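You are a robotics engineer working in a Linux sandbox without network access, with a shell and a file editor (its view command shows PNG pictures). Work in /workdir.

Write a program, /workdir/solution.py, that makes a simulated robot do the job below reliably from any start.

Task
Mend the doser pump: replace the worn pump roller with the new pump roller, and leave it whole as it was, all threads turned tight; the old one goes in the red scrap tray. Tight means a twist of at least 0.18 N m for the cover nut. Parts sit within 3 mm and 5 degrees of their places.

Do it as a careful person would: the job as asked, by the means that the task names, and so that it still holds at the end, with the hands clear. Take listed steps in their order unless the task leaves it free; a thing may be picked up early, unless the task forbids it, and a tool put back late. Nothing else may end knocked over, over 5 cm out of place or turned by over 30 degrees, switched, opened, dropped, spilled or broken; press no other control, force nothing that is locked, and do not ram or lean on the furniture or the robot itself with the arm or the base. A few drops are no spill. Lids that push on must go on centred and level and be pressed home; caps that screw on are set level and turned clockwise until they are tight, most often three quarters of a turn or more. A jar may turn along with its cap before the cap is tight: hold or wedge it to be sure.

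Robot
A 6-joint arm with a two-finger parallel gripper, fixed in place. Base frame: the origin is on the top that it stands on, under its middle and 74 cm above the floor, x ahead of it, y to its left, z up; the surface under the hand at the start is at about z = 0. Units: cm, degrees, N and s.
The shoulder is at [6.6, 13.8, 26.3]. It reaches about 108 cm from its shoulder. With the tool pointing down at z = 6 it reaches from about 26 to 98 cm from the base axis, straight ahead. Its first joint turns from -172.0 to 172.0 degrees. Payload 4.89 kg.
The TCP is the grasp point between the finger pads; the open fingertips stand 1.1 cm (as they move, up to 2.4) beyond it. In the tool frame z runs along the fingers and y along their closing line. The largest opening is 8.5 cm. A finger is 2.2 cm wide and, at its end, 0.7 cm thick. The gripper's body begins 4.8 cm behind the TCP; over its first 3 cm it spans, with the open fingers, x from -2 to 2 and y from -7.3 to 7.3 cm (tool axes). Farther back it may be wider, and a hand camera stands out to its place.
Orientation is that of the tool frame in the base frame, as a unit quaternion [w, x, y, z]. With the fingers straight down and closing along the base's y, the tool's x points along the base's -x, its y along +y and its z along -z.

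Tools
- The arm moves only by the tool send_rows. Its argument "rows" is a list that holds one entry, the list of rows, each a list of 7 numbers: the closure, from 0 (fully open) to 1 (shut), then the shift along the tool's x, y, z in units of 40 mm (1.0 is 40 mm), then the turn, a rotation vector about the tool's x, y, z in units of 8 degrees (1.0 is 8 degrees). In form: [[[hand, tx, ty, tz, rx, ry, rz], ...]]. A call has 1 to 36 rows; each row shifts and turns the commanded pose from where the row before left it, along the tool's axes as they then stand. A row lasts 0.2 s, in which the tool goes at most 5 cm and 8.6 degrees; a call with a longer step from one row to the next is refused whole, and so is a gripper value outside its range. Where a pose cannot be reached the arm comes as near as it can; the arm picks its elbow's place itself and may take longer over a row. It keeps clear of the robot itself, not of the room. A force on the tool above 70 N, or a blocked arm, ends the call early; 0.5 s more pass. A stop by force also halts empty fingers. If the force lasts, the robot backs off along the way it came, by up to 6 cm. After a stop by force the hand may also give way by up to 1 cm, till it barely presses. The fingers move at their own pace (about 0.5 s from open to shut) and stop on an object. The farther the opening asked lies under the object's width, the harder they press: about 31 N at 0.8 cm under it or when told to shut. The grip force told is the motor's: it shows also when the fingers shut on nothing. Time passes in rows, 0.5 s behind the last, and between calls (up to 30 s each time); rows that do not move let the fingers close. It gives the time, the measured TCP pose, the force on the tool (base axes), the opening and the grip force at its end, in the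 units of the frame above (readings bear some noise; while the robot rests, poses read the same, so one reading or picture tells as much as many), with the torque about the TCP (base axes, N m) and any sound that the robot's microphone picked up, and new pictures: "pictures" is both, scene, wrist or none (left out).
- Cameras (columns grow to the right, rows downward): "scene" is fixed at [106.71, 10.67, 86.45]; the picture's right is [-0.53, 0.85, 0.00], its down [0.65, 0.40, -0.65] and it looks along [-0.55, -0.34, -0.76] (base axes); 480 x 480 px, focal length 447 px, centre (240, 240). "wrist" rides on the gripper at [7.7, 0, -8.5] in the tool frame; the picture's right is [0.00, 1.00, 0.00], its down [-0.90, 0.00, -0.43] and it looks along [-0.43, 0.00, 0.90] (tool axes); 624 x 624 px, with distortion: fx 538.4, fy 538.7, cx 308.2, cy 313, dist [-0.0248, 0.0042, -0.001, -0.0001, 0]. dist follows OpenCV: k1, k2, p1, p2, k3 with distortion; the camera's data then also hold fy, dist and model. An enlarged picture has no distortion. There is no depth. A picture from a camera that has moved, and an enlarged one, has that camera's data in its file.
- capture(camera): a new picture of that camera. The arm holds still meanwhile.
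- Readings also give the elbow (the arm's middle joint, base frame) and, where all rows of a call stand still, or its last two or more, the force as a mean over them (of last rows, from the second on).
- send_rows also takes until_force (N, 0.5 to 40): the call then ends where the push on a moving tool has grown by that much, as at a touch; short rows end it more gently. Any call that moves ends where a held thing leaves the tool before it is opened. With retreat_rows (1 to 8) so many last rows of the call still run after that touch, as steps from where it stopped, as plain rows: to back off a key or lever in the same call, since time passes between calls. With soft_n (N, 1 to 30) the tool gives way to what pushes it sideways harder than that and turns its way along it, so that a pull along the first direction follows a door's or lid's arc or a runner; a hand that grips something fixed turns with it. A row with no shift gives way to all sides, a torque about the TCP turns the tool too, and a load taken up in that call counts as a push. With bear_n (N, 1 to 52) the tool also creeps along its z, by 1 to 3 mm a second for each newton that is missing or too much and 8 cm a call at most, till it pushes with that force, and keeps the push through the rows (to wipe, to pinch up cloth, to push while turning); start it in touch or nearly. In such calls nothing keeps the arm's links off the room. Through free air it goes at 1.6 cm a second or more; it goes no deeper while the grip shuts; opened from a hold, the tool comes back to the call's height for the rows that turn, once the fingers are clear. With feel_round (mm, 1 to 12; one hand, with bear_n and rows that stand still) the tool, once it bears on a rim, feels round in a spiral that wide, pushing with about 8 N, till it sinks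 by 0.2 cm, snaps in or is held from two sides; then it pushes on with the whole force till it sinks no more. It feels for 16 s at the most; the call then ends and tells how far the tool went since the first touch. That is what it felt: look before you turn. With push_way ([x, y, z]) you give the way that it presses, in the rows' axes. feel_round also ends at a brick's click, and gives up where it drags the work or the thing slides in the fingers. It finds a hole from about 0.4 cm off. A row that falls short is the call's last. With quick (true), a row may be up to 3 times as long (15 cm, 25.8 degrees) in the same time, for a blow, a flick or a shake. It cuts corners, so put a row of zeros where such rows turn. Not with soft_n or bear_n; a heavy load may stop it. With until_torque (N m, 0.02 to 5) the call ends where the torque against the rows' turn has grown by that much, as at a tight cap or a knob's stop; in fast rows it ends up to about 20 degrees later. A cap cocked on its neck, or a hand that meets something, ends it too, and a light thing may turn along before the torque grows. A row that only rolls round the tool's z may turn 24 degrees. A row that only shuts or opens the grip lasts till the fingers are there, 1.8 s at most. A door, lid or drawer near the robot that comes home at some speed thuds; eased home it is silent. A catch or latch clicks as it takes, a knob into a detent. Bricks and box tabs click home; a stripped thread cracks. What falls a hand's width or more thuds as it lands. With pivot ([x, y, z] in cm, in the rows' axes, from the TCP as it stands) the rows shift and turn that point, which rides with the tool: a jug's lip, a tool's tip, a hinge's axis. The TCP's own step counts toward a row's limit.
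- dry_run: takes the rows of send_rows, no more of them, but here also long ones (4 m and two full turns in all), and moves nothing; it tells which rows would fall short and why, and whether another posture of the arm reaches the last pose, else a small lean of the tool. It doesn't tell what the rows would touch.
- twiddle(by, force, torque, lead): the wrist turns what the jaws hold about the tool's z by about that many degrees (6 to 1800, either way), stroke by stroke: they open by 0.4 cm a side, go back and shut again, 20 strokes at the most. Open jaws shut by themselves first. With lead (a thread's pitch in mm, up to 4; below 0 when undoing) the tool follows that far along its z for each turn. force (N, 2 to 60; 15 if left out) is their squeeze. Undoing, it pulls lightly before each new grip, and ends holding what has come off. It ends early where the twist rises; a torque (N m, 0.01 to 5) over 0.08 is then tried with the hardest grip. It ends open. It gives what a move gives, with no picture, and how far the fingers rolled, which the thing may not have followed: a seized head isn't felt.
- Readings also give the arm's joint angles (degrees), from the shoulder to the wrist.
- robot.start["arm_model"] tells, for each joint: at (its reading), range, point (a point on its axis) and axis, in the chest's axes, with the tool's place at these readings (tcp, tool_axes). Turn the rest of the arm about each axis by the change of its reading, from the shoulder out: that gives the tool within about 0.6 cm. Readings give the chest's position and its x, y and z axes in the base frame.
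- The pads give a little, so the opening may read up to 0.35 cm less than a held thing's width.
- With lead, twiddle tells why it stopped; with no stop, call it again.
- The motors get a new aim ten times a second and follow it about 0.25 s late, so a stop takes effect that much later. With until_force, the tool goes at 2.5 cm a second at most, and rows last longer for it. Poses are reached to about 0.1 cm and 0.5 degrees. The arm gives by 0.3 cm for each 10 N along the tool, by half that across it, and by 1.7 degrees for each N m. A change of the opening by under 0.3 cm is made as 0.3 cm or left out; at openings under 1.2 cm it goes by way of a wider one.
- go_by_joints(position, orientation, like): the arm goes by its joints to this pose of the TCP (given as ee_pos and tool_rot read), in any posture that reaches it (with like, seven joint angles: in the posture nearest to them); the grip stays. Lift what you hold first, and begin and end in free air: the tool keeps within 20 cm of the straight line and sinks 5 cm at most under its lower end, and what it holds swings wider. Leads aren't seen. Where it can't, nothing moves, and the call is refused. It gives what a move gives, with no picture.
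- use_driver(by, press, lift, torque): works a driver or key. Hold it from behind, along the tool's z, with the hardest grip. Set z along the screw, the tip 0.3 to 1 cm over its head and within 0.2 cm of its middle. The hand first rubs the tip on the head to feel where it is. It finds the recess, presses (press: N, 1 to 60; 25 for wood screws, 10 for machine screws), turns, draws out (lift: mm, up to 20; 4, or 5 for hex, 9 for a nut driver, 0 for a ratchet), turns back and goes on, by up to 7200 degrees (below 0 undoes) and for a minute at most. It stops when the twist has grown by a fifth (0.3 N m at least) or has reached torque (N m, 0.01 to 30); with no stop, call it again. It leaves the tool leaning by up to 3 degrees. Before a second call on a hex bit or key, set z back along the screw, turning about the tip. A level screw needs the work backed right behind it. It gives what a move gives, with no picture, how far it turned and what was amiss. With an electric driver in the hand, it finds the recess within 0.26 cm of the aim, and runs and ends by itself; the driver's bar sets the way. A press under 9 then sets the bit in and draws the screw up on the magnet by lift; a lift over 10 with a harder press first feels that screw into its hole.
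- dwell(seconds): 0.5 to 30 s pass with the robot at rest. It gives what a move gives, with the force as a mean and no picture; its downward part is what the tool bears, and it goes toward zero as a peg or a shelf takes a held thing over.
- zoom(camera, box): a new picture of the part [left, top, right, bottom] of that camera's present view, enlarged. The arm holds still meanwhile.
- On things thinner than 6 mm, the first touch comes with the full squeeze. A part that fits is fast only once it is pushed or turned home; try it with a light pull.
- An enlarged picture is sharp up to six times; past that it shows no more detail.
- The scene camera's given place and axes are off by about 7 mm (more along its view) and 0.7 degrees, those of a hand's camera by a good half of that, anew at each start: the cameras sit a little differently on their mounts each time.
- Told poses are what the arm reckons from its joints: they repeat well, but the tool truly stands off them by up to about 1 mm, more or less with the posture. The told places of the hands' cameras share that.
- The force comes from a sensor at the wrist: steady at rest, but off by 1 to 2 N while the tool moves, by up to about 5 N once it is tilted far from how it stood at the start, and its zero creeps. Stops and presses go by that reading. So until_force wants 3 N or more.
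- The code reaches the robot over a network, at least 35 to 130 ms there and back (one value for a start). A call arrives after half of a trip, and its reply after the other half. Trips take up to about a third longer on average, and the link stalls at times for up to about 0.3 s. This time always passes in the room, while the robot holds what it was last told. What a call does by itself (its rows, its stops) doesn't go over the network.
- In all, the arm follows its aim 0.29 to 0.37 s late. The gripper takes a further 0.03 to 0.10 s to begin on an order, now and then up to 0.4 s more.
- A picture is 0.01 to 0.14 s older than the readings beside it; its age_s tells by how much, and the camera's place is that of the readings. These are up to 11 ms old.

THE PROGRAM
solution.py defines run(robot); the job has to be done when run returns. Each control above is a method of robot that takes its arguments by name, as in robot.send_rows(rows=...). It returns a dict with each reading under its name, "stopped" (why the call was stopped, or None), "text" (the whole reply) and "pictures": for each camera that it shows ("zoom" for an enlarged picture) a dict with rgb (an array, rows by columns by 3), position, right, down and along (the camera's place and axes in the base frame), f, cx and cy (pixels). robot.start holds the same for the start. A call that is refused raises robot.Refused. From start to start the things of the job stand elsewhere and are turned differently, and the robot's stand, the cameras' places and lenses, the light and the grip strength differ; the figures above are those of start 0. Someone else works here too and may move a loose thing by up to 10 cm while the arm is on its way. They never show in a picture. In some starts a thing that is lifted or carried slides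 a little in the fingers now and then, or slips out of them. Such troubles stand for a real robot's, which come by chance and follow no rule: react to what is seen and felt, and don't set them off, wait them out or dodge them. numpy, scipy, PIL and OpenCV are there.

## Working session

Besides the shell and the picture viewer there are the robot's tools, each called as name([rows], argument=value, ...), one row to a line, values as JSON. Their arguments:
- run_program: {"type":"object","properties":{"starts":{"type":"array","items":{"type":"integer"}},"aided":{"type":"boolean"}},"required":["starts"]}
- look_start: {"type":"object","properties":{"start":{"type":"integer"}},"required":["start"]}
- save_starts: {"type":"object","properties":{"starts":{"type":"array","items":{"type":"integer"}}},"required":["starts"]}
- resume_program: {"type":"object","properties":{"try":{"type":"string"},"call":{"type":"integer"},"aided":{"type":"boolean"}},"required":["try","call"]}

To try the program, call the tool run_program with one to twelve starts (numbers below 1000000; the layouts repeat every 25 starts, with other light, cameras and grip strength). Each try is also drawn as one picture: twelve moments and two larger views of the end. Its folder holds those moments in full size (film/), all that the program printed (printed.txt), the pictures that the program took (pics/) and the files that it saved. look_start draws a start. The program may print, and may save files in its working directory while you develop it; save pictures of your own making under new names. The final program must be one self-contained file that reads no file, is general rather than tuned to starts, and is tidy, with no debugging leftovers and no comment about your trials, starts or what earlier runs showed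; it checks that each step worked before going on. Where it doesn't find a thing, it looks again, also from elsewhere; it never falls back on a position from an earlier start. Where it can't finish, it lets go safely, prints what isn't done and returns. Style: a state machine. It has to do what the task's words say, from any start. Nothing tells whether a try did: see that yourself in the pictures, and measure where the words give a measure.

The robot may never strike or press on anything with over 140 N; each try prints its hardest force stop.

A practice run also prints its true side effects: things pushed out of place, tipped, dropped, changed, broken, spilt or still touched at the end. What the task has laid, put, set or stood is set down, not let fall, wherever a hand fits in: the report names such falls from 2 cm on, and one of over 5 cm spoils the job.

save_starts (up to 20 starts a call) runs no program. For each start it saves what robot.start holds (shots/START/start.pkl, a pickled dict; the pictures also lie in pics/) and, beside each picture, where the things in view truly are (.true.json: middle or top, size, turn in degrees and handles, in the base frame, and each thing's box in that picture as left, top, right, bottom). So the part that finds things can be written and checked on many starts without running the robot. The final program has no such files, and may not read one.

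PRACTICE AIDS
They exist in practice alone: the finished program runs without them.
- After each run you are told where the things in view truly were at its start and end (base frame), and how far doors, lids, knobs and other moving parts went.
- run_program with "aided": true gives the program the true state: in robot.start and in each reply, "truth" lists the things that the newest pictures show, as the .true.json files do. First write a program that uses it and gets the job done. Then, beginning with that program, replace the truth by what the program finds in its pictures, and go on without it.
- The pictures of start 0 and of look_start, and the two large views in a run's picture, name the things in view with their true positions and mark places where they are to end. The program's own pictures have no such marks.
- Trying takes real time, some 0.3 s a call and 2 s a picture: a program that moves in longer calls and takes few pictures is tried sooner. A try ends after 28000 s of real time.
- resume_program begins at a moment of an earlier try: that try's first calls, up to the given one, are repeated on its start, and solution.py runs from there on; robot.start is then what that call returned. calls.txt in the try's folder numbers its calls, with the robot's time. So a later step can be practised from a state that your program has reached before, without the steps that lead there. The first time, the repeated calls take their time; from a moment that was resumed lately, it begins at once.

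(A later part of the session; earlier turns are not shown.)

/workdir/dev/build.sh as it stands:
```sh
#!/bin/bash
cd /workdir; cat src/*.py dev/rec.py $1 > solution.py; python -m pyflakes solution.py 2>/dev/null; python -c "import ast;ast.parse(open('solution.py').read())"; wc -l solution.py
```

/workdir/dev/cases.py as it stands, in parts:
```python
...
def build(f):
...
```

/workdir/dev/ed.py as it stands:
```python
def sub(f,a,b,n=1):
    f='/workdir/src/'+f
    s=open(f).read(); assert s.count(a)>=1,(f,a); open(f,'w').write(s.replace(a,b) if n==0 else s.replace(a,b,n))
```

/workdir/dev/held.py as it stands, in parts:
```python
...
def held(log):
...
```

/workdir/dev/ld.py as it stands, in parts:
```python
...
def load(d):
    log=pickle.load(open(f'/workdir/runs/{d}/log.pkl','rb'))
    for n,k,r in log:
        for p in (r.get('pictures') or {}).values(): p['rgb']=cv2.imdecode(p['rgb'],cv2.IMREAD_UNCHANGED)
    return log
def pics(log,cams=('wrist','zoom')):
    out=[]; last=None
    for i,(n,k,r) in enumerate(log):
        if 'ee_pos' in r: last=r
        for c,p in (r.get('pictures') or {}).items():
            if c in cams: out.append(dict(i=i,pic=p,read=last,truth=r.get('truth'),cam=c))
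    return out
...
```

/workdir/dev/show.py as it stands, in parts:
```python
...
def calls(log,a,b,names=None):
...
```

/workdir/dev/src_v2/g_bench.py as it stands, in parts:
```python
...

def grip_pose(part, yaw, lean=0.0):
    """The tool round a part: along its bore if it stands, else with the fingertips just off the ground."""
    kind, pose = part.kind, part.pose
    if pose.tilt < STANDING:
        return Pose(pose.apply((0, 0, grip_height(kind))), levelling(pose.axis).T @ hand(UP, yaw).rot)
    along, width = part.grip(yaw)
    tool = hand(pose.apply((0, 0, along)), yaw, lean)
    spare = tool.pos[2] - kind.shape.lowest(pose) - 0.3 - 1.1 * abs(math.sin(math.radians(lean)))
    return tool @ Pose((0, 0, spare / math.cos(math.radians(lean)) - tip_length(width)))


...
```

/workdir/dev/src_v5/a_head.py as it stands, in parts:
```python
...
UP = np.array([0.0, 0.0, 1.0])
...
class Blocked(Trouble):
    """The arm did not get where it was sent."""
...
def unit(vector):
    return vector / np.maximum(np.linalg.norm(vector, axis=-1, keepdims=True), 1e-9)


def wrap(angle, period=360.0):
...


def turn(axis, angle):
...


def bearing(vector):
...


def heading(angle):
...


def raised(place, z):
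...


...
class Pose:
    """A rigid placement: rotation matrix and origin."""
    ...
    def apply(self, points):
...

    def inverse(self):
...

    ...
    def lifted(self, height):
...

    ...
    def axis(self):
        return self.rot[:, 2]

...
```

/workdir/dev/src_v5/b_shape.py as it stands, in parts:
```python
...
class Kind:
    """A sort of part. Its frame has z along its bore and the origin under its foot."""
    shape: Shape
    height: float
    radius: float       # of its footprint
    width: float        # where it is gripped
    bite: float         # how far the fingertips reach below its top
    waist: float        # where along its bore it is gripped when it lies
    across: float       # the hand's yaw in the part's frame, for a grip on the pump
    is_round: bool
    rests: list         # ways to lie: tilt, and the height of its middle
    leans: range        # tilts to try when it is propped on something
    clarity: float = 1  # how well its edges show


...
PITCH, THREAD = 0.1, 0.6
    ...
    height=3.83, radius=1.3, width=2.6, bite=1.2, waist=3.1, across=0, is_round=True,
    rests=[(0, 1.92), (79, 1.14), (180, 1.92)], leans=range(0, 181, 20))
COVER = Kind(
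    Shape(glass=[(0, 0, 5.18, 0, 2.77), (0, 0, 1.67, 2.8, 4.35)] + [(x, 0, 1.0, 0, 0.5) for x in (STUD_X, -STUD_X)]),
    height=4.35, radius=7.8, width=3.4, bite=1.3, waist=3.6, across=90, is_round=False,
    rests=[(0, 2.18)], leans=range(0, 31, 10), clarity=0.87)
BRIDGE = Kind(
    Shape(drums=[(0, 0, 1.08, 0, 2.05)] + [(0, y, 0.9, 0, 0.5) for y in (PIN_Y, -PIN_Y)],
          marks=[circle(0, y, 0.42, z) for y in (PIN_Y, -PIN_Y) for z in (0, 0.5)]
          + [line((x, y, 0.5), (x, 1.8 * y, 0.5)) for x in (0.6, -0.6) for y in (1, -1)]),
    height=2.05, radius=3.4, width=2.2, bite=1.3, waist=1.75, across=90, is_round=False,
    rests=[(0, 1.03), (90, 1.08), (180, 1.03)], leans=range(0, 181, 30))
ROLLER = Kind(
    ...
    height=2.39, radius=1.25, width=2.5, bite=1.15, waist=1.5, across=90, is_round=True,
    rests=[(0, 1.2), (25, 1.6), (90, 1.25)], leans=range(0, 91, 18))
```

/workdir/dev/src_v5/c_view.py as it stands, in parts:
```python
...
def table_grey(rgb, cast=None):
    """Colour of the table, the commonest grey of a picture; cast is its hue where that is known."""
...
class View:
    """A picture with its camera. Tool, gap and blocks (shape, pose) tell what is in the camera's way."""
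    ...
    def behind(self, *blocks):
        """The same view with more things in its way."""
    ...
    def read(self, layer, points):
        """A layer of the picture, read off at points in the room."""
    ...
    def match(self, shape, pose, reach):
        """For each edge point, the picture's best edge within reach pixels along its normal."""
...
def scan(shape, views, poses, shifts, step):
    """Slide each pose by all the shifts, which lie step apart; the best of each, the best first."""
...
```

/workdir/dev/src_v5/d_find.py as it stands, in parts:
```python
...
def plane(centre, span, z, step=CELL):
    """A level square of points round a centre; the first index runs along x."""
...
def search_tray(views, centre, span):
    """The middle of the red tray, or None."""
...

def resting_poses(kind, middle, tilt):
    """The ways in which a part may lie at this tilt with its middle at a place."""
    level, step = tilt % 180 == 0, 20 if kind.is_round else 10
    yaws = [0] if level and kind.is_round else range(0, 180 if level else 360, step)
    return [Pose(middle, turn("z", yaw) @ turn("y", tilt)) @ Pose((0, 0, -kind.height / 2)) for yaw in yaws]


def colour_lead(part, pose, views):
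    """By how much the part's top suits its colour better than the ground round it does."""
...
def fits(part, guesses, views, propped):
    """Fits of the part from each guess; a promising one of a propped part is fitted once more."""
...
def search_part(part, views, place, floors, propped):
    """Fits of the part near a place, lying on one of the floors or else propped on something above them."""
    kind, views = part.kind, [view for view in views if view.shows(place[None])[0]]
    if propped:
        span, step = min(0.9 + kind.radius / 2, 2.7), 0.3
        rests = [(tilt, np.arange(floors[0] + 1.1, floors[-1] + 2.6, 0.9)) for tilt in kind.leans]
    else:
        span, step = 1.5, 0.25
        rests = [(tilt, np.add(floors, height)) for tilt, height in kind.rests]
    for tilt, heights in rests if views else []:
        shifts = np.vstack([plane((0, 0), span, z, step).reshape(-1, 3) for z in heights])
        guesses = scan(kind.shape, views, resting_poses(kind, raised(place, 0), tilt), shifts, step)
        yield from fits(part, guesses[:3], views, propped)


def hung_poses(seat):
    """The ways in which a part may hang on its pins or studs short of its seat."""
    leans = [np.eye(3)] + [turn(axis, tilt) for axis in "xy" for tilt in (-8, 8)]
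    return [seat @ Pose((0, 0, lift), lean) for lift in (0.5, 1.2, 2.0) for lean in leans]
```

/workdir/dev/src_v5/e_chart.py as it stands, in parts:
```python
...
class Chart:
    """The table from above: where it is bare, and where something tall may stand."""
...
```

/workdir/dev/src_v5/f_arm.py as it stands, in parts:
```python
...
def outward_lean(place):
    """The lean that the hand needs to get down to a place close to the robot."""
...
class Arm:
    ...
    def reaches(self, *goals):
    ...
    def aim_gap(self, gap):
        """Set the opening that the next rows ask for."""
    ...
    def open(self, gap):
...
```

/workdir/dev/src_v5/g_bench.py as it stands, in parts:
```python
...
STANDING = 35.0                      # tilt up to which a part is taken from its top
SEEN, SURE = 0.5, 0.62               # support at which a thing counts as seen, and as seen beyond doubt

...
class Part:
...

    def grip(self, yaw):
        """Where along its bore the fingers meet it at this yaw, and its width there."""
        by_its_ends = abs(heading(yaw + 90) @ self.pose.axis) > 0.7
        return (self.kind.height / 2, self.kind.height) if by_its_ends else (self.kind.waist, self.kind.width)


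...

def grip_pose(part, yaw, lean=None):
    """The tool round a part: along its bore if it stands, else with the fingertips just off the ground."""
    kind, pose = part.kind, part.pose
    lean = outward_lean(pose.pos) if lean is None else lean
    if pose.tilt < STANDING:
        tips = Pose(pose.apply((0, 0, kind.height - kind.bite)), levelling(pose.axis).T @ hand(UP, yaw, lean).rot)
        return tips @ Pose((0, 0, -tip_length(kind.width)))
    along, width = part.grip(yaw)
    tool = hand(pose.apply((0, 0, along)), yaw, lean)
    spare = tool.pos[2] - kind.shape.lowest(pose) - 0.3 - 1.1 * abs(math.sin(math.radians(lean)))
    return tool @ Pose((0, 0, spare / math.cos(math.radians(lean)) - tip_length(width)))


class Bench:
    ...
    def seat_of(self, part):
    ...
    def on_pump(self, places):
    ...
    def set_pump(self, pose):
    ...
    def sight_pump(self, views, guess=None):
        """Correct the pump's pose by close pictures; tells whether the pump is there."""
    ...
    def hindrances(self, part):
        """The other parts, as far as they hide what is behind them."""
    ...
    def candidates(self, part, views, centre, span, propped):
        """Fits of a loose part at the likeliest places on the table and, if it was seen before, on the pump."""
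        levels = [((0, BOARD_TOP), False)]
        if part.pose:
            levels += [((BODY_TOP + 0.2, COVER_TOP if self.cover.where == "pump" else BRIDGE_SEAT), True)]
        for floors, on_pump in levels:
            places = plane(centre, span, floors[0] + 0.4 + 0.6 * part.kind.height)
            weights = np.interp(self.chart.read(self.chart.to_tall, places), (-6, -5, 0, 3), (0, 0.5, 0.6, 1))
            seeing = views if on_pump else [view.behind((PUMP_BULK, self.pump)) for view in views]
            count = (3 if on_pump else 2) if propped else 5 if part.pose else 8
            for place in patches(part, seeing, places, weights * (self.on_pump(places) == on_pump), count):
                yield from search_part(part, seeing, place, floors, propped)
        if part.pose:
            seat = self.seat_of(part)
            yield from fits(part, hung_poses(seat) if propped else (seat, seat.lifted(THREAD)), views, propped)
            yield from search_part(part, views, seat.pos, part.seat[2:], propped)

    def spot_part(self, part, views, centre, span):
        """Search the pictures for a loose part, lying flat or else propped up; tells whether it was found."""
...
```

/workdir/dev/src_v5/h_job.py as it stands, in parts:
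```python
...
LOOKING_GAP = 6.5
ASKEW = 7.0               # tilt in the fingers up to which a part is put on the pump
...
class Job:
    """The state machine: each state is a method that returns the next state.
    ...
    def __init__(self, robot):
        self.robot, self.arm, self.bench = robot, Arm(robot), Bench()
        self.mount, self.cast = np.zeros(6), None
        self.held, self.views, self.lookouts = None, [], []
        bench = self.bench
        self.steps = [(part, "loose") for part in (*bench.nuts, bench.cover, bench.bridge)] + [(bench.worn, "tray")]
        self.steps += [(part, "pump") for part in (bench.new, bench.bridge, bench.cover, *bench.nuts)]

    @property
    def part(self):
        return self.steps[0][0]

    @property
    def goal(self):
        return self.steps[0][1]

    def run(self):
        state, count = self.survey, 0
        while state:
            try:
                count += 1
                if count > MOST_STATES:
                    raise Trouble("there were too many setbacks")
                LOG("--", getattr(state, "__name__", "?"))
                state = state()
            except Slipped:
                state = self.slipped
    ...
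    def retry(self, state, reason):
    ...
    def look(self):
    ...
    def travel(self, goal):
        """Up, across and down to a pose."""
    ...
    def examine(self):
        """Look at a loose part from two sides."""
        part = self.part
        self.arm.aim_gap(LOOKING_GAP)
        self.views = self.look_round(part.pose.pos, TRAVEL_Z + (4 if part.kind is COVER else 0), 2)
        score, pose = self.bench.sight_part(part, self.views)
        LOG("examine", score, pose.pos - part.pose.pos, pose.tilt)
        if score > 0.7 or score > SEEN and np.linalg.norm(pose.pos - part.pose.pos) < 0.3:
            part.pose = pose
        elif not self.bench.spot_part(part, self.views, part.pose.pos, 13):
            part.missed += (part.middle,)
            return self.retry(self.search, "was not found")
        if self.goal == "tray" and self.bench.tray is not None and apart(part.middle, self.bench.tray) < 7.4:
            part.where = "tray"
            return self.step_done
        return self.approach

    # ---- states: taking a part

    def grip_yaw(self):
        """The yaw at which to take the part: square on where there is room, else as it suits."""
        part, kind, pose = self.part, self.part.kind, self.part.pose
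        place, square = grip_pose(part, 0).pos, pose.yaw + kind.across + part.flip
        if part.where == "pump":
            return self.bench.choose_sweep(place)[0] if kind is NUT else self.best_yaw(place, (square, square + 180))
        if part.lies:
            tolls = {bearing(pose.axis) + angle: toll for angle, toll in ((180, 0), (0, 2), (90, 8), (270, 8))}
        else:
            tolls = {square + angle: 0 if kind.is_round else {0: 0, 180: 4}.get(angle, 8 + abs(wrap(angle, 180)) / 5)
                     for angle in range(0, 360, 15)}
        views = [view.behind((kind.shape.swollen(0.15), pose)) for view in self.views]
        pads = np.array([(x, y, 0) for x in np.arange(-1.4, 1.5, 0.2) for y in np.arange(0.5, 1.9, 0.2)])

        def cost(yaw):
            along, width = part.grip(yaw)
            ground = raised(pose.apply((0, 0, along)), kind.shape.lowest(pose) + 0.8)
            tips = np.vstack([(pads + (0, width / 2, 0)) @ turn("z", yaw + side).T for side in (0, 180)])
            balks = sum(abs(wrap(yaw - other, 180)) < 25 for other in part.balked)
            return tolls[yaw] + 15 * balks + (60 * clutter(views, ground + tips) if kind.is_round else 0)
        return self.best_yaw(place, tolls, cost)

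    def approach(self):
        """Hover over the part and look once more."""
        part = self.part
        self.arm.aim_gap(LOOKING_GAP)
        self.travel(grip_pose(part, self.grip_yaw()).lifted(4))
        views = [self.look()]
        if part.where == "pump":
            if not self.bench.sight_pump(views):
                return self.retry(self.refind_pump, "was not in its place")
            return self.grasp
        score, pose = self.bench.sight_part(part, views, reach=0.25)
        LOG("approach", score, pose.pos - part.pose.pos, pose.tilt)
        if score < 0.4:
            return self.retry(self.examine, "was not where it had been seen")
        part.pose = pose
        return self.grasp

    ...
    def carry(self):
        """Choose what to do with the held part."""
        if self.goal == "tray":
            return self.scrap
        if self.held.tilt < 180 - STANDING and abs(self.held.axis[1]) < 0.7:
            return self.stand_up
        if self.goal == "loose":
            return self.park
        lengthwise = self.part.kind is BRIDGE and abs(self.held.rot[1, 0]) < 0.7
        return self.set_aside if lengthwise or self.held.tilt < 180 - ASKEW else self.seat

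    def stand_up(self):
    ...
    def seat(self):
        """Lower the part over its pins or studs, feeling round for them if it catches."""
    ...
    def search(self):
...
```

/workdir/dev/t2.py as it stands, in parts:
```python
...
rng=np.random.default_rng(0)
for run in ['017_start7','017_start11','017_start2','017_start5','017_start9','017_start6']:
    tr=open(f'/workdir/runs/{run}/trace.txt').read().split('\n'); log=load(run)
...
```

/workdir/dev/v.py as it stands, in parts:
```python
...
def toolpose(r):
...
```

View /workdir/m.png

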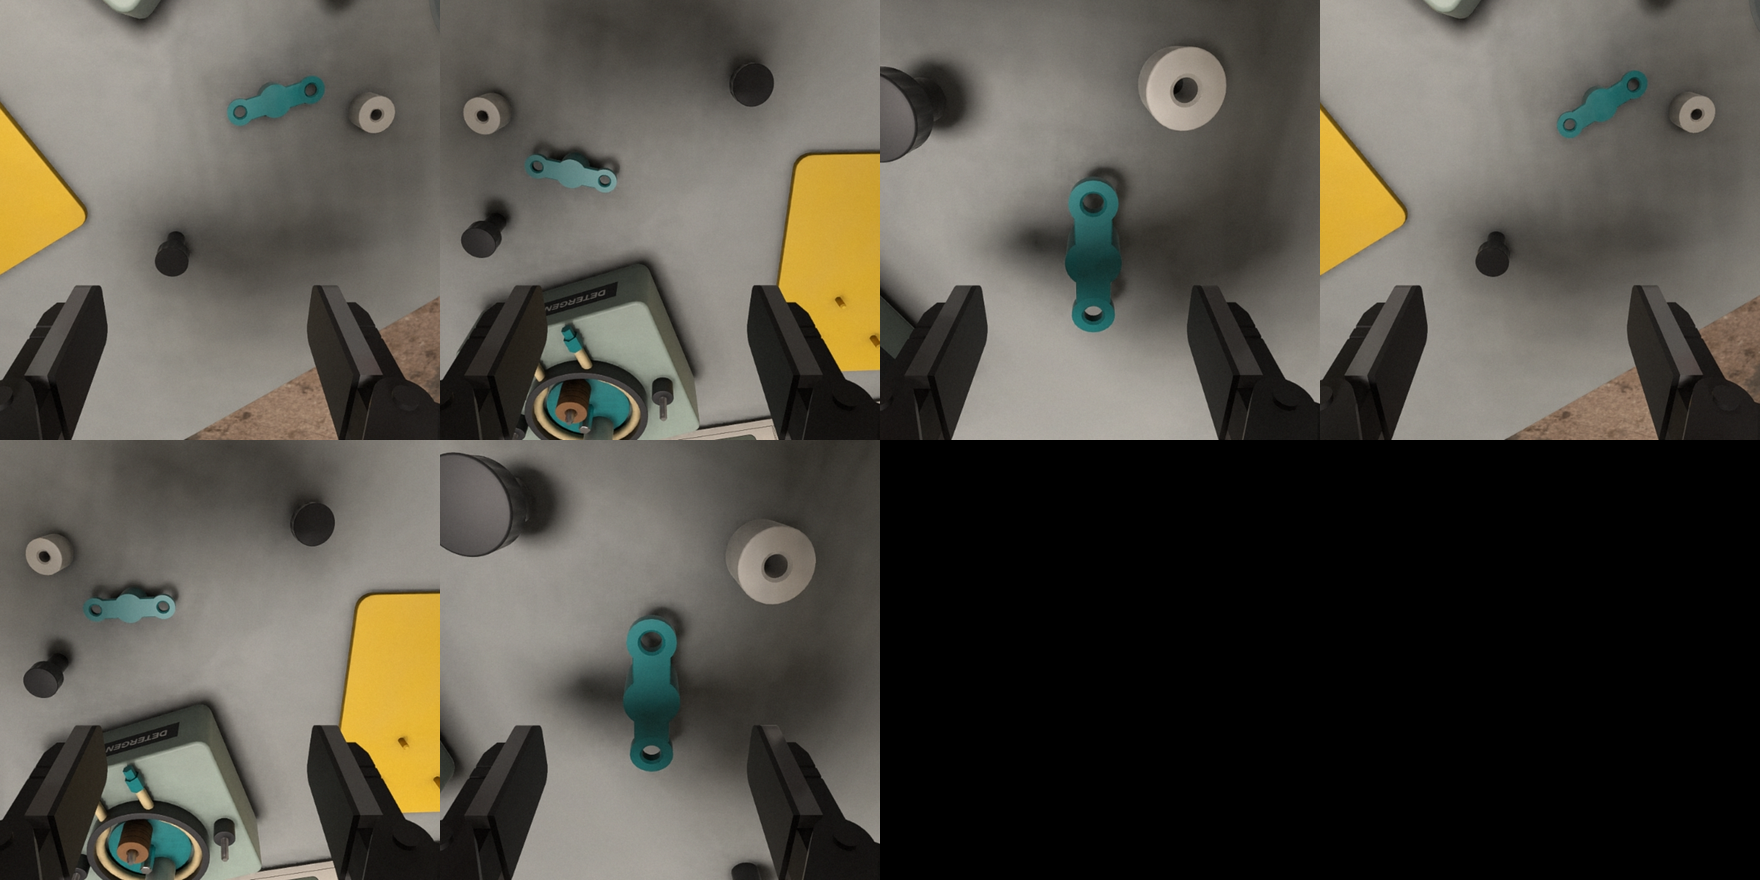

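```bash
cd /workdir; python - <<'E'
import sys; sys.path.insert(0,'dev')
from ed import sub
sub('b_shape.py','''    clarity: float = 1  # how well its edges show
''','''    hangs: list         # ways to be caught short of its seat: tilt, shift the way it leans, and lift
    clarity: float = 1  # how well its edges show
''')
sub('b_shape.py','''(180, 1.92)], leans=range(0, 181, 20))''','''(180, 1.92)], leans=range(0, 181, 20), hangs=[(8, 0, 1.0)])''')
sub('b_shape.py','''leans=range(0, 31, 10), clarity=0.87)''','''leans=range(0, 31, 15), hangs=[(2, 0, 2.0), (10, 0, 0.9), (21.7, 1.83, 0.5)], clarity=0.8)''')
sub('b_shape.py','''(180, 1.03)], leans=range(0, 181, 30))''','''(180, 1.03)], leans=range(0, 181, 30), hangs=[(2, 0, 0.9), (10, 0, 0.5)])''')
sub('b_shape.py','''leans=range(0, 91, 18))''','''leans=range(0, 91, 18), hangs=[(8, 0, 2.4)])''')
sub('d_find.py','''def resting_poses(kind, middle, tilt):
    """The ways in which a part may lie at this tilt with its middle at a place."""
    level, step = tilt % 180 == 0, 20 if kind.is_round else 10
    yaws = [0] if level and kind.is_round else range(0, 180 if level else 360, step)
    return [Pose(middle, turn("z", yaw) @ turn("y", tilt)) @ Pose((0, 0, -kind.height / 2)) for yaw in yaws]
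''','''def resting_poses(kind, middle, tilt, propped):
    """The ways in which a part may lie at this tilt with its middle at a place."""
    level, step = tilt % 180 == 0, 20 if kind.is_round else 10
    yaws = [0] if level and kind.is_round else range(0, 180 if level else 360, step)
    hinges = "xy" if propped and not (level or kind.is_round) else "y"
    return [Pose(middle, turn("z", yaw) @ turn(hinge, tilt)) @ Pose((0, 0, -kind.height / 2))
            for yaw in yaws for hinge in hinges]
''')
sub('d_find.py','''resting_poses(kind, raised(place, 0), tilt), shifts, step)''','''resting_poses(kind, raised(place, 0), tilt, propped), shifts, step)''')
sub('d_find.py','''def hung_poses(seat):
    """The ways in which a part may hang on its pins or studs short of its seat."""
    leans = [np.eye(3)] + [turn(axis, tilt) for axis in "xy" for tilt in (-8, 8)]
    return [seat @ Pose((0, 0, lift), lean) for lift in (0.5, 1.2, 2.0) for lean in leans]
''','''def search_seat(part, views, seat):
    """Fits of the part caught on its pins or studs, or slid off them."""
    kind, shifts = part.kind, np.vstack([plane((0, 0), 0.3, z, 0.3).reshape(-1, 3) for z in (-0.3, 0, 0.3)])
    for tilt, out, lift in kind.hangs:
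        poses = [seat @ Pose(out * heading(way) + lift * UP, turn("z", way) @ turn("y", tilt) @ turn("z", spin - way))
                 for way in range(0, 360, 10 if out else 45) for spin in ([0] if kind.is_round else range(-24, 25, 6))]
        yield from fits(part, scan(kind.shape, views, poses, shifts, 0.3)[:3], views, True)
''')
sub('g_bench.py','''            yield from fits(part, hung_poses(seat) if propped else (seat, seat.lifted(THREAD)), views, propped)
            yield from search_part(part, views, seat.pos, part.seat[2:], propped)
''','''            yield from search_part(part, views, seat.pos, part.seat[2:], propped)
            yield from search_seat(part, views, seat) if propped else fits(part, (seat, seat.lifted(THREAD)), views, False)
''')
sub('g_bench.py','SEEN, SURE = 0.5, 0.62 ','SEEN, SURE = 0.5, 0.7  ')
sub('h_job.py','if score > 0.7 or score > SEEN','if score > SURE or score > SEEN')
sub('g_bench.py','''    def grip(self, yaw):
        """Where along its bore the fingers meet it at this yaw, and its width there."""
        by_its_ends = abs(heading(yaw + 90) @ self.pose.axis) > 0.7
        return (self.kind.height / 2, self.kind.height) if by_its_ends else (self.kind.waist, self.kind.width)
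''','''    @property
    def upturned(self):
        return self.pose.tilt >= 180 - STANDING

    def grip(self, yaw):
        """Where along its bore the fingers meet it at this yaw, and its width there."""
        _, along_bar, along_bore = np.abs(heading(yaw + 90) @ self.pose.rot) > 0.7
        if self.kind is BRIDGE and self.upturned and along_bar:
            return 0.25, 2 * BRIDGE.radius
        return (self.kind.height / 2, self.kind.height) if along_bore else (self.kind.waist, self.kind.width)
''')
sub('h_job.py','''        else:
            tolls = {square + angle: 0 if kind.is_round''','''        elif kind is BRIDGE and part.upturned:
            by_its_tips = 8 if self.bench.on_pump(pose.pos) else -8
            tolls = {square + angle: by_its_tips if angle % 180 else 0 for angle in range(0, 360, 90)}
        else:
            tolls = {square + angle: 0 if kind.is_round''')
sub('h_job.py','''    def approach(self):
        """Hover over the part and look once more."""
        part = self.part
        self.arm.aim_gap(LOOKING_GAP)
        self.travel(grip_pose(part, self.grip_yaw()).lifted(4))
        views = [self.look()]
        if part.where == "pump":
            if not self.bench.sight_pump(views):
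                return self.retry(self.refind_pump, "was not in its place")
            return self.grasp
''','''    def grip_lean(self, yaw):
        """The least lean with which the arm gets to the part."""
        for lean in outward_lean(self.part.pose.pos) + np.array([0, 8, -8, 16, -16, 24, -24]):
            tool = grip_pose(self.part, yaw, lean)
            if self.arm.reaches(tool.lifted(4), tool):
                return lean
        raise Blocked(f"the {self.part.name} is out of reach")

    def approach(self):
        """Hover over the part and look once more."""
        part, yaw = self.part, self.grip_yaw()
        lean = 0.0 if part.where == "pump" else self.grip_lean(yaw)
        self.arm.aim_gap(LOOKING_GAP)
        self.travel(grip_pose(part, yaw, lean).lifted(4))
        views = [self.look()]
        if part.where == "pump":
            if not self.bench.sight_pump(views):
                return self.retry(self.refind_pump, "was not in its place")
            return partial(self.grasp, yaw, lean)
''')
sub('h_job.py','''        part.pose = pose
        return self.grasp

    def grasp(self):
        """Lower the fingers round the part and shut them."""
        part, kind, yaw = self.part, self.part.kind, self.arm.yaw
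        if part.lies:
            yaw += wrap(bearing(part.pose.axis) - yaw, 90)
        tool = grip_pose(part, yaw)
''','''        part.pose = pose
        return partial(self.grasp, yaw, lean)

    def grasp(self, yaw, lean):
        """Lower the fingers round the part and shut them."""
        part, kind = self.part, self.part.kind
        if part.lies:
            yaw += wrap(bearing(part.pose.axis) - yaw, 90)
        tool = grip_pose(part, yaw, lean)
''')
sub('h_job.py','''        if self.held.tilt < 180 - STANDING and abs(self.held.axis[1]) < 0.7:
            return self.stand_up
        if self.goal == "loose":
            return self.park
        lengthwise = self.part.kind is BRIDGE and abs(self.held.rot[1, 0]) < 0.7
        return self.set_aside if lengthwise or self.held.tilt < 180 - ASKEW else self.seat
''','''        _, along_bar, along_bore = np.abs(self.held.rot[1]) > 0.7
        is_bridge = self.part.kind is BRIDGE
        if self.held.tilt < 180 - STANDING and (along_bar if is_bridge else not along_bore):
            return self.stand_up
        if self.goal == "loose":
            return self.park
        return self.set_aside if is_bridge and along_bar or self.held.tilt < 180 - ASKEW else self.seat
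''')
E
grep -n "outward_lean" src/*.py; (timeout 570 python dev/cases.py '018_start[13]_1[57][58]' v > /tmp/a.txt &  timeout 570 python dev/cases.py '018_start*1_155' v >/tmp/b.txt; wait); cat /tmp/a.txt /tmp/b.txt
```

```text
src/f_arm.py:32:def outward_lean(place):
src/g_bench.py:59:    lean = outward_lean(pose.pos) if lean is None else lean
src/h_job.py:138:        lean = outward_lean(place)
src/h_job.py:165:        tool, kind = hand((0, 0, 0), yaw, outward_lean(place) if lean is None else lean), self.part.kind
src/h_job.py:357:        for lean in outward_lean(self.part.pose.pos) + np.array([0, 8, -8, 16, -16, 24, -24]):
ok   018_start1_155 cover n5 z30 [0.68 0.39 0.49] err 0.16 tilt 22 | true ([55.1, -28.8, 9.7], 22) 58s
ok   018_start3_155 cover n5 z30 [0.88 0.45 0.2 ] err 0.15 tilt 0 | true ([38.8, 3.2, 9.4], 0) 6s
ok   018_start3_178 cover n5 z30 [0.66 0.35 0.49] err 0.17 tilt 22 | true ([36.2, 2.7, 9.7], 22) 54s
Counter({'ok  ': 3})
ok   018_start1_155 cover n5 z30 [0.68 0.39 0.49] err 0.16 tilt 22 | true ([55.1, -28.8, 9.7], 22) 58s
MISS 018_start11_155 cover n5 z30 [0.48 0.4  0.46]  | true ([50.4, -2.4, 9.7], 22) 61s
Counter({'ok  ': 1, 'MISS': 1})
```

```bash
cd /workdir; cat > dev/t1.py <<'E'
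src=open('/workdir/dev/cases.py').read().split("if __name__")[0]; exec(src)
for f in ('018_start11_155','018_start11_169','018_start5_192','018_start3_192'):
    c,b,part,views,tr=build(f'/workdir/dev/cases/{f}.pkl')
    T=tr[0]; m=b.pump.inverse().apply(T['centre']); print(f,m,T['yaw']-b.pump.yaw,T['tilt'])
    vs=[v.behind(*b.hindrances(part)) for v in views]; seat=b.seat_of(part); kind=COVER
    tilt,out,lift=kind.hangs[-1]
    for step in (0.3,0.15):
        shifts=np.vstack([plane((0, 0), step, z, step).reshape(-1, 3) for z in (-step,0,step)])
        poses = [seat @ Pose(out * heading(way) + lift * UP, turn("z", way) @ turn("y", tilt) @ turn("z", spin - way)) for way in range(0, 360, 10) for spin in range(-24, 25, 6)]
        for g in scan(kind.shape, vs, poses, shifts, step)[:4]:
            l=b.pump.inverse()@g; r=list(fits(part,[g],vs,True)); p=b.pump.inverse()@r[-1][1]
            print(step,l.pos,round(l.yaw),round(bearing(l.axis)),[round(s,2) for s,_ in r],p.pos,round(p.yaw),round(p.tilt,1),round(colour_lead(part,r[-1][1],vs),2))
E
python dev/t1.py
```

```text
018_start11_155 [0.387 2.702 9.7  ] 0.11859138401459646 22
0.3 [0.188 1.398 7.4  ] -12 80 [np.float64(0.36), np.float64(0.37)] [0.152 1.467 6.976] -13 19.7 0.84
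0.3 [0.188 1.398 7.7  ] 5 80 [np.float64(0.36), np.float64(0.37)] [0.194 1.515 7.878] 3 20.1 0.85
0.3 [0.318 1.802 7.4  ] 16 80 [np.float64(0.47), np.float64(0.48)] [0.183 1.8   7.635] 18 21.9 0.87
0.3 [0.222 1.85  7.4  ] -1 70 [np.float64(0.57), np.float64(0.57)] [0.178 1.813 7.661] 0 21.7 0.88
0.15 [0.184 1.734 7.85 ] -1 80 [np.float64(0.57), np.float64(0.57)] [0.178 1.812 7.661] 0 21.7 0.88
0.15 [0.202 1.765 7.55 ] 0 90 [np.float64(0.57), np.float64(0.57)] [0.178 1.813 7.661] 0 21.7 0.88
0.15 [0.184 1.734 7.55 ] 16 80 [np.float64(0.47), np.float64(0.47)] [0.181 1.802 7.643] 18 21.9 0.87
0.15 [0.184 1.734 7.55 ] -12 80 [np.float64(0.48), np.float64(0.48)] [0.16  1.805 7.639] -16 22.0 0.87
018_start11_169 [0.387 2.702 9.7  ] 0.11859138401459646 22
0.3 [0.188 1.398 8.   ] 5 80 [np.float64(0.33), np.float64(0.3)] [0.257 1.399 8.291] 5 23.8 0.89
0.3 [0.222 1.85  7.4  ] -18 70 [np.float64(0.41), np.float64(0.49)] [0.162 1.831 7.684] -17 21.7 0.9
0.3 [0.222 1.85  7.7  ] 10 70 [np.float64(0.48), np.float64(0.51)] [0.154 1.824 7.711] 11 22.1 0.91
0.3 [0.222 1.85  7.4  ] -13 70 [np.float64(0.39), np.float64(0.45)] [0.146 1.836 7.688] -17 22.2 0.9
0.15 [0.184 1.734 7.85 ] -1 80 [np.float64(0.59), np.float64(0.59)] [0.174 1.827 7.698] 0 21.9 0.9
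0.15 [0.318 1.802 7.55 ] 11 80 [np.float64(0.5), np.float64(0.5)] [0.155 1.827 7.701] 11 21.8 0.91
0.15 [0.184 1.734 7.85 ] -17 80 [np.float64(0.48), np.float64(0.48)] [0.163 1.828 7.689] -18 21.7 0.9
0.15 [0.184 1.734 7.85 ] 5 80 [np.float64(0.58), np.float64(0.59)] [0.174 1.827 7.699] 0 21.9 0.9
018_start5_192 [-0.504  2.57   9.7  ] 0.595970242040579 22
0.3 [-0.281  1.512  7.4  ] -17 90 [np.float64(0.4), np.float64(0.37)] [-0.36   1.605  6.982] -17 17.2 0.72
0.3 [-0.617  1.783  7.4  ] -16 100 [np.float64(0.51), np.float64(0.53)] [-0.477  1.808  7.706] -15 21.9 0.99
0.3 [-0.617  1.783  7.7  ] 1 100 [np.float64(0.65), np.float64(0.65)] [-0.475  1.81   7.718] 1 21.8 0.98
0.3 [-0.299  1.503  7.7  ] 12 100 [np.float64(0.38), np.float64(0.43)] [-0.393  1.59   6.902] 13 15.5 0.79
0.15 [-0.467  1.793  7.85 ] -16 100 [np.float64(0.53), np.float64(0.54)] [-0.476  1.807  7.706] -15 21.9 0.99
0.15 [-0.467  1.793  7.85 ] 1 100 [np.float64(0.65), np.float64(0.65)] [-0.475  1.81   7.718] 1 21.8 0.98
0.15 [-0.467  1.793  7.7  ] 12 100 [np.float64(0.49), np.float64(0.5)] [-0.478  1.802  7.713] 12 21.8 0.99
0.15 [-0.467  1.793  7.7  ] -11 100 [np.float64(0.52), np.float64(0.52)] [-0.481  1.804  7.712] -11 21.8 0.98
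018_start3_192 [ 0.059 -2.751  9.7  ] 6.067281064313093 22
0.3 [ 0.021 -1.761  7.7  ] 6 -80 [np.float64(0.68), np.float64(0.68)] [-0.005 -1.826  7.689] 6 21.5 0.82
0.3 [ 0.339 -1.574  7.4  ] -11 -90 [np.float64(0.32), np.float64(0.34)] [ 0.225 -1.617  7.308] -13 24.1 0.79
0.3 [ 0.021 -1.761  7.4  ] 17 -80 [np.float64(0.54), np.float64(0.53)] [-0.003 -1.826  7.671] 16 21.4 0.81
0.3 [ 0.287 -1.975  7.4  ] 18 -70 [np.float64(0.37), np.float64(0.38)] [ 0.099 -1.946  7.31 ] 17 20.7 0.77
0.15 [-0.021 -1.979  7.55 ] 6 -90 [np.float64(0.68), np.float64(0.68)] [-0.004 -1.826  7.687] 6 21.5 0.82
0.15 [ 0.169 -1.702  7.7  ] 11 -90 [np.float64(0.56), np.float64(0.55)] [-0.005 -1.823  7.682] 13 21.5 0.81
0.15 [ 0.149 -1.851  7.85 ] 17 -90 [np.float64(0.53), np.float64(0.53)] [-0.004 -1.826  7.671] 16 21.4 0.81
0.15 [ 0.19  -1.633  7.7  ] 12 -80 [np.float64(0.56), np.float64(0.56)] [-0.005 -1.823  7.682] 13 21.5 0.81
```

```bash
cd /workdir; python - <<'E'
import sys; sys.path.insert(0,'dev')
from ed import sub
sub('d_find.py','''np.vstack([plane((0, 0), 0.3, z, 0.3).reshape(-1, 3) for z in (-0.3, 0, 0.3)])''','''np.array(list(itertools.product((-0.15, 0, 0.15), repeat=3)))''')
sub('d_find.py','''scan(kind.shape, views, poses, shifts, 0.3)[:3], views, True)''','''scan(kind.shape, views, poses, shifts, 0.15)[:6], views, True)''')
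sub('g_bench.py','''def grip_pose(part, yaw, lean=None):''','''def grip_pose(part, yaw, lean=0.0):''')
sub('g_bench.py','''    lean = outward_lean(pose.pos) if lean is None else lean
''','')
E
cat > dev/mkresume.py <<'E'
# mkresume.py RUN CALL NSTEPS: practice hook that restores what the program knew at that call, as after a slip
exec(open('/workdir/dev/v.py').read())
import re,zlib,base64
run,call,nsteps=sys.argv[1],int(sys.argv[2]),int(sys.argv[3])
tr=[l for l in open(f'/workdir/runs/{run}/trace.txt') if int(l.split()[0])<=call]; log=load(run)
nums=lambda l:[float(x) for x in re.findall(r'-?\d+\.?\d*',l)]
v=nums([l for l in tr if re.match(r' *\d+ survey ',l)][-1]); c0=int(v[0]); pump=Pose(v[2:5],turn('z',v[5])); mount=np.r_[v[6:9],np.radians(v[9:12])]
ps=[p for p in pics(log,('wrist',)) if 0<p['i']<=c0][-10:-4]
cast=np.median([unit(table_grey(p['pic']['rgb'].astype(np.float32))) for p in ps],axis=0)
views=[View(p['pic'],toolpose(p['read']),p['read']['finger_gap'],mount,cast) for p in ps]
chart=Chart(views,pump); tray=search_tray(views,pump.pos,55)
for l in tr:
    if re.match(r' *\d+ pump ',l):
        n=nums(l)
        if n[-1]>0.44: pump=Pose(pump.pos+(n[1],n[2],0),turn('z',pump.yaw+n[3]))
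step=[l for l in tr if ' STEP ' in l][-1].split('STEP ')[1].strip()
swap=any(re.match(r' *\d+ brown ',l) and nums(l)[2]>nums(l)[1] for l in tr)
seen={}
for n,k,r in log[:call+1]:
    if r.get('truth'):
        for t in r['truth']:
            if t['centre'][2]<3 and t['name'] in('cover nut','pump cover','rotor bridge','pump roller'): 
                key=t['name']
                if key=='cover nut': key+=str(tuple(np.round(np.array(t['centre'][:2])/3)))
                seen[key]=(t['centre'],t['yaw'])
state=dict(mount=mount,cast=cast,pump=(pump.pos,pump.rot),tray=tray,cells=chart.cells[0,0],things=chart.to_things.astype(np.float16),tall=chart.to_tall.astype(np.float16),step=step,swap=swap,seen=seen,n=nsteps)
print(step,swap,seen)
open('/workdir/dev/xr.py','w').write(f'''
import zlib as _z, base64 as _b
_S=_pk.loads(_z.decompress(_b.b64decode({base64.b64encode(zlib.compress(pickle.dumps(state)))!r})))
def _restore(self):
    b=self.bench; self.mount,self.cast=_S['mount'],_S['cast']; b.tray=_S['tray']
    c=b.chart=Chart.__new__(Chart); c.cells=plane(_S['cells']+Chart.SPAN,Chart.SPAN,0); c.to_things=_S['things'].astype(float); c.to_tall=_S['tall'].astype(float)
    if _S['swap']: b.worn.seat,b.new.seat,b.sound.seat=b.sound.seat,b.sound.seat,b.worn.seat
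    b.set_pump(Pose(*_S['pump']))
    while f'{{self.part.name}} {{self.goal}}'!=_S['step']:
        p,g=self.steps.pop(0); p.where=g
    nuts=[v for k,v in _S['seen'].items() if 'nut' in k][-2:]
    for p,k in ((b.nuts[0],0),(b.nuts[1],0),(b.cover,'pump cover'),(b.bridge,'rotor bridge'),(b.new,'pump roller')):
        if p.where=='loose' and (k in _S['seen'] or not k and nuts):
            m,y=_S['seen'][k] if k else nuts.pop(0); p.pose=Pose(np.array(m)-p.kind.height/2*UP,turn('z',y))
    if b.worn.where=='tray': b.worn.pose=Pose(b.tray)
    b.set_pump(b.pump); b.in_work=self.part; self.part.pose=self.part.pose or Pose()
    self.steps=self.steps[:_S['n']]
    return self.slipped
Job.survey=_restore
''')
E
python dev/mkresume.py 018_start1 353 4 && dev/build.sh dev/xr.py
```

```text
Traceback (most recent call last):
  File "/workdir/dev/mkresume.py", line 22, in <module>
    if t['centre'][2]<3 and t['name'] in('cover nut','pump cover','rotor bridge','pump roller'):
       ~^^^^^^^^^^
KeyError: 'centre'
```

resume_program(try="018_start1", call=353, aided=true)

```text
start 1: the program ran to its end; ended at 1099 s after 100 calls; force stops 0; side effects: none; picture: runs/019_start1/film.png
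truly, at the start (base frame, cm): doser pump middle [54.6, -30.4, 4.8], turned -170.0 degrees; pump roller middle [52.7, -6.7, 1.2], turned -177.0 degrees; pump roller middle [55.2, -33.9, 7.4], turned -170.0 degrees; rotor bridge middle [54.8, -31.4, 9.7], turned -170.0 degrees; pump cover middle [54.8, -31.4, 9.4], turned -170.0 degrees; cover nut middle [61.5, -30.2, 9.6], turned -170.0 degrees; cover nut middle [48.1, -32.6, 9.6], turned -170.0 degrees; worn pump roller middle [54.3, -29.0, 7.4], turned -170.0 degrees; doser scrap tray top [28.4, -23.8, 0.4], turned 158.0 degrees; yellow parts board middle [83.4, -26.4, 1.1], turned 172.0 degrees
truly, at the end (base frame, cm): doser pump middle [54.6, -30.4, 4.8], turned -170.0 degrees; pump roller middle [52.7, -6.7, 1.2], turned -177.0 degrees; pump roller middle [55.2, -33.9, 7.4], turned -167.0 degrees; rotor bridge middle [57.6, -11.8, 1.1], turned 68.0 degrees; pump cover middle [40.8, -8.4, 2.2], turned 47.0 degrees; cover nut middle [49.8, -15.5, 1.9], turned 44.0 degrees; cover nut middle [70.8, -7.5, 1.9], turned 106.0 degrees; worn pump roller middle [54.3, -28.9, 7.4], turned -170.0 degrees; doser scrap tray top [28.4, -23.8, 0.4], turned 158.0 degrees
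Not finished: the pump was not found.
Not done: cover nut 1, to go aside.
Not done: cover nut 2, to go aside.
Not done: cover, to go aside.
Not done: rotor bridge, to go aside.
Not done: worn roller, to go in the tray.
Not done: new roller, to go on the pump.
Not done: rotor bridge, to go on the pump.
Not done: cover, to go on the pump.
Not done: cover nut 1, to go on the pump.
Not done: cover nut 2, to go on the pump.
real 224 retries 0
```

```bash
cd /workdir; sed -i "s/if t\['centre'\]\[2\]<3 and/if 'centre' in t and t['centre'][2]<3 and/" dev/mkresume.py; python dev/mkresume.py 018_start1 353 4 && dev/build.sh dev/xr.py
```

```text
rotor bridge loose False {'pump roller': ([52.7, -6.7, 1.2], -177.0), 'cover nut(np.float64(24.0), np.float64(-2.0))': ([70.8, -7.5, 1.9], 106.0), 'cover nut(np.float64(17.0), np.float64(-5.0))': ([49.8, -15.5, 1.9], 44.0), 'pump cover': ([40.8, -8.4, 2.2], 47.0), 'rotor bridge': ([57.6, -11.8, 1.1], 68.0)}
1746 solution.py
```

resume_program(try="018_start1", call=353, aided=true)

```text
start 1: the program ran to its end; ended at 1168 s after 160 calls; force stops 0; side effects: none; picture: runs/020_start1/film.png
truly, at the start (base frame, cm): doser pump middle [54.6, -30.4, 4.8], turned -170.0 degrees; pump roller middle [52.7, -6.7, 1.2], turned -177.0 degrees; pump roller middle [55.2, -33.9, 7.4], turned -170.0 degrees; rotor bridge middle [54.8, -31.4, 9.7], turned -170.0 degrees; pump cover middle [54.8, -31.4, 9.4], turned -170.0 degrees; cover nut middle [61.5, -30.2, 9.6], turned -170.0 degrees; cover nut middle [48.1, -32.6, 9.6], turned -170.0 degrees; worn pump roller middle [54.3, -29.0, 7.4], turned -170.0 degrees; doser scrap tray top [28.4, -23.8, 0.4], turned 158.0 degrees; yellow parts board middle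 [83.4, -26.4, 1.1], turned 172.0 degrees
truly, at the end (base frame, cm): doser pump middle [54.5, -30.4, 4.8], turned -170.0 degrees; pump roller middle [54.3, -28.9, 7.4], turned -154.0 degrees; pump roller middle [55.2, -33.9, 7.4], turned -167.0 degrees; rotor bridge middle [54.7, -31.4, 9.7], turned 10.0 degrees; pump cover middle [40.8, -8.4, 2.2], turned 47.0 degrees; cover nut middle [49.8, -15.5, 1.9], turned 44.0 degrees; cover nut middle [70.8, -7.5, 1.9], turned 106.0 degrees; worn pump roller middle [28.5, -24.0, 1.6], turned -45.0 degrees; doser scrap tray top [28.4, -23.8, 0.4], turned 158.0 degrees; amber cup middle [35.5, -47.0, 4.6], turned -4.0 degrees; doser pump leaflet middle [77.3, -53.1, 13.3], turned -177.0 degrees; red scrap tray middle [28.4, -23.8, 1.5], turned 158.0 degrees; yellow parts board middle [83.4, -26.4, 1.1], turned 172.0 degrees
The pump is mended.
real 372 retries 3
```

```bash
cd /workdir; grep -vE -- "-- " runs/020_start1/trace.txt | cut -c1-170 | head -90
```

```text
   0 retry rotor bridge keeps slipping from the fingers
  10 spotted rotor bridge 0.71 [[57.52 -11.93 2.11] 180.00] [0.72 0.71 0.71 0.59]
  14 examine 0.67 [0.01 -0.00 0.01] 180.00
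  17 approach 0.59 [0.04 0.02 0.04] 180.00
  20 took 6.75 [-0.01 -0.05 0.03] [-0.40 -1.20 -0.20]
  21 sites [[11.18 [61.75 -11.54 0.00] 0] [15.37 [59.75 -10.54 0.00] 345]]
  26 touch down False True [0.06 0.04 0.12] [-0.30 -0.70 -0.10]
  30 took 6.75 [0.01 -0.03 0.10] [0.00 0.30 -1.30]
  34 touch down False True [-0.02 -0.00 0.48] [0.40 -2.30 1.10]
  37 retry rotor bridge could not be stood up
  41 examine 0.73 [0.00 -0.20 -0.22] 90.01
  44 approach 0.67 [0.01 0.01 -0.12] 90.89
  47 took 2.20 [-0.10 0.04 0.03] [-0.60 -0.60 0.00]
  48 sites [[11.12 [61.75 -11.54 0.00] 0] [15.40 [59.75 -10.54 0.00] 345]]
  53 touch down False True [-0.03 0.03 0.08] [-0.80 -0.60 0.50]
  57 took 2.20 [-0.03 -0.04 0.02] [0.10 0.50 -0.80]
  61 touch down False True [0.01 -0.03 0.16] [0.30 -2.50 0.70]
  64 retry rotor bridge could not be stood up
  68 examine 0.77 [-0.08 -0.15 -0.11] 0.00
  71 approach 0.85 [0.00 0.07 -0.09] 0.00
  74 took 2.20 [-0.02 -0.03 0.05] [-0.90 -0.40 0.50]
  79 held [0.84 0.84 0.84 0.73 0.50] [-0.09 -0.09 0.07] [-0.10 -0.36 -0.01]
  82 touch down False True [-0.00 -0.04 -0.08] [-0.30 -0.40 0.00]
  86 check 0.82 [0.01 0.00 0.04] 0.00
  86 STEP worn roller tray
  90 pump [0.03 0.02] 0.10 0.78
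  90 brown 1.00 0.02
  92 pump [-0.02 0.01] -0.01 0.76
  95 took 2.48 [0.00 0.03 0.09] [2.50 0.70 0.20]
 106 held [0.81 0.68 0.81 0.80 0.40] [0.17 -0.04 0.06] [-0.14 -0.82 -0.00]
 106 tray [28.55 -24.07 0.40] 56 56
 109 touch down False True [-0.03 0.01 -0.13] [-0.30 -0.50 -0.60]
 113 check 0.91 [0.02 -0.02 0.03] 0.00
 113 STEP new roller pump
 117 examine 0.88 [-0.05 -0.14 0.07] 0.00
 120 approach 0.88 [-0.03 -0.05 -0.11] 0.00
 123 took 2.42 [0.03 -0.04 0.00] [-0.20 0.20 0.20]
 128 held [0.75 0.74 0.75 0.55 0.75] [0.02 -0.06 0.07] [-0.12 0.20 -0.00]
 128 pump [-0.03 0.02] 0.04 0.75
 130 seat -0.10 [0.06 -0.10 -0.10] [-0.30 -0.70 0.10]
 134 pump [0.04 -0.05] -0.16 0.77
 134 check 0.81 [0.01 -0.01 -0.01] 0.19
 134 STEP rotor bridge pump
 138 examine 0.74 [-0.04 -0.00 0.13] 0.00
 141 approach 0.84 [0.00 0.01 -0.06] 0.00
 144 took 2.20 [-0.02 0.02 0.07] [0.50 -0.30 0.40]
 149 held [0.71 0.71 0.63 0.69 0.71] [-0.17 -0.06 -0.04] [-0.19 -0.29 0.05]
 149 pump [0.00 0.03] 0.01 0.75
 151 seat -0.00 [0.03 -0.01 -0.00] [-0.30 -0.10 -0.20]
 155 pump [-0.01 -0.01] 0.05 0.75
 155 check 0.70 [0.02 -0.03 -0.03] 0.57
 159 pump [0.00 0.01] 0.10 0.76
```

```bash
cd /workdir; python - <<'E'
import subprocess,re
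S=[]
for run,call,n in (('018_start3',168,1),('018_start11',145,1),('017_start3',360,1),('017_start11',145,1)):
    print(subprocess.run(['python','dev/mkresume.py',run,str(call),str(n)],capture_output=True,text=True).stdout[:100])
    s=open('dev/xr.py').read(); t=[l for l in open(f'runs/{run}/calls.txt') if l.split()[0]==str(call)][0].split()[1]
    S.append((float(t),re.search(r'_S=(.*)\n',s).group(1)))
s=re.sub(r'_S=.*\n',lambda m:'_ALL={'+','.join(f'{t}:{x}' for t,x in S)+'}\n',s,1).replace('def _restore(self):\n','def _restore(self):\n    _S=_ALL[min(_ALL,key=lambda t:abs(t-self.robot.start["time"]))]\n')
open('dev/xr2.py','w').write(s); print([t for t,_ in S])
E
dev/build.sh dev/xr2.py
```

```text
cover loose False {'pump roller': ([25.1, 22.7, 2.0], -127.0), 'cover nut(np.float64(14.0), np.float
cover loose False {'pump roller': ([33.5, 3.7, 1.2], 2.0), 'cover nut(np.float64(15.0), np.float64(-
new roller pump False {'pump roller': ([19.5, 19.3, 2.0], -128.0), 'cover nut(np.float64(14.0), np.f
cover loose False {'pump roller': ([33.5, 3.7, 1.2], 2.0), 'cover nut(np.float64(21.0), np.float64(-
[391.5, 344.3, 797.5, 344.9]
1747 solution.py<stdin>:7: DeprecationWarning: 'count' is passed as positional argument
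```

resume_program(try="018_start3", call=168, aided=true)

```text
start 3: the program ran to its end; ended at 487 s after 41 calls; force stops 0; side effects: none; picture: runs/021_start3/film.png
truly, at the start (base frame, cm): doser pump middle [37.9, 3.1, 4.8], turned -82.0 degrees; pump roller middle [25.1, 22.7, 2.0], turned -127.0 degrees; pump roller middle [41.4, 3.5, 7.4], turned -82.0 degrees; rotor bridge middle [38.9, 3.2, 9.7], turned -82.0 degrees; pump cover middle [38.9, 3.2, 9.4], turned -82.0 degrees; cover nut middle [38.0, 9.9, 9.6], turned -82.0 degrees; cover nut middle [39.8, -3.6, 9.6], turned -82.0 degrees; worn pump roller middle [36.4, 2.9, 7.4], turned -82.0 degrees; doser scrap tray top [56.0, -26.8, 0.4], turned -77.0 degrees; red scrap tray middle [56.0, -26.8, 1.5], turned -77.0 degrees; amber cup middle [68.2, -1.7, 4.6], turned 131.0 degrees
truly, at the end (base frame, cm): doser pump middle [37.8, 3.0, 4.8], turned -82.0 degrees; pump roller middle [25.1, 22.7, 2.0], turned -127.0 degrees; pump roller middle [41.3, 3.5, 7.4], turned -82.0 degrees; rotor bridge middle [38.9, 3.2, 9.7], turned -82.0 degrees; pump cover middle [36.0, -22.9, 2.2], turned -140.0 degrees; cover nut middle [55.0, -2.8, 1.9], turned 138.0 degrees; cover nut middle [42.0, -33.9, 1.9], turned 120.0 degrees; worn pump roller middle [36.4, 2.8, 7.4], turned -82.0 degrees; doser scrap tray top [56.0, -26.8, 0.4], turned -77.0 degrees; doser pump leaflet middle [45.9, 29.4, 13.3], turned -44.0 degrees; amber cup middle [68.2, -1.7, 4.6], turned 131.0 degrees; yellow parts board middle [16.3, 18.7, 1.1], turned -50.0 degrees
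The pump is mended.
real 179 retries 1
```

resume_program(try="018_start11", call=145, aided=true)

```text
start 11: the program ran to its end; ended at 435 s after 37 calls; force stops 0; side effects: none; picture: runs/022_start11/film.png
truly, at the start (base frame, cm): doser pump middle [48.4, -5.5, 4.8], turned -27.0 degrees; pump roller middle [33.5, 3.7, 1.2], turned 2.0 degrees; pump roller middle [50.0, -2.4, 7.4], turned -27.0 degrees; rotor bridge middle [48.9, -4.6, 9.7], turned -27.0 degrees; pump cover middle [48.9, -4.6, 9.4], turned -27.0 degrees; cover nut middle [42.8, -1.5, 9.6], turned -27.0 degrees; cover nut middle [54.9, -7.7, 9.6], turned -27.0 degrees; worn pump roller middle [47.8, -6.8, 7.4], turned -27.0 degrees; doser scrap tray top [57.9, -30.5, 0.4], turned -73.0 degrees; red scrap tray middle [57.9, -30.5, 1.5], turned -73.0 degrees
truly, at the end (base frame, cm): doser pump middle [48.4, -5.5, 4.8], turned -27.0 degrees; pump roller middle [33.5, 3.7, 1.2], turned 2.0 degrees; pump roller middle [50.0, -2.4, 7.4], turned -27.0 degrees; rotor bridge middle [48.8, -4.6, 9.7], turned -27.0 degrees; pump cover middle [37.9, -29.6, 2.2], turned -100.0 degrees; cover nut middle [62.9, -15.7, 1.9], turned -159.0 degrees; cover nut middle [44.8, -39.8, 1.9], turned 172.0 degrees; worn pump roller middle [47.7, -6.9, 7.4], turned -27.0 degrees; doser scrap tray top [57.9, -30.5, 0.4], turned -73.0 degrees; amber cup middle [71.8, -5.3, 4.6], turned 131.0 degrees; doser pump leaflet middle [48.9, 25.2, 13.3], turned -45.0 degrees; red scrap tray middle [57.9, -30.5, 1.5], turned -73.0 degrees
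The pump is mended.
real 152 retries 1
```

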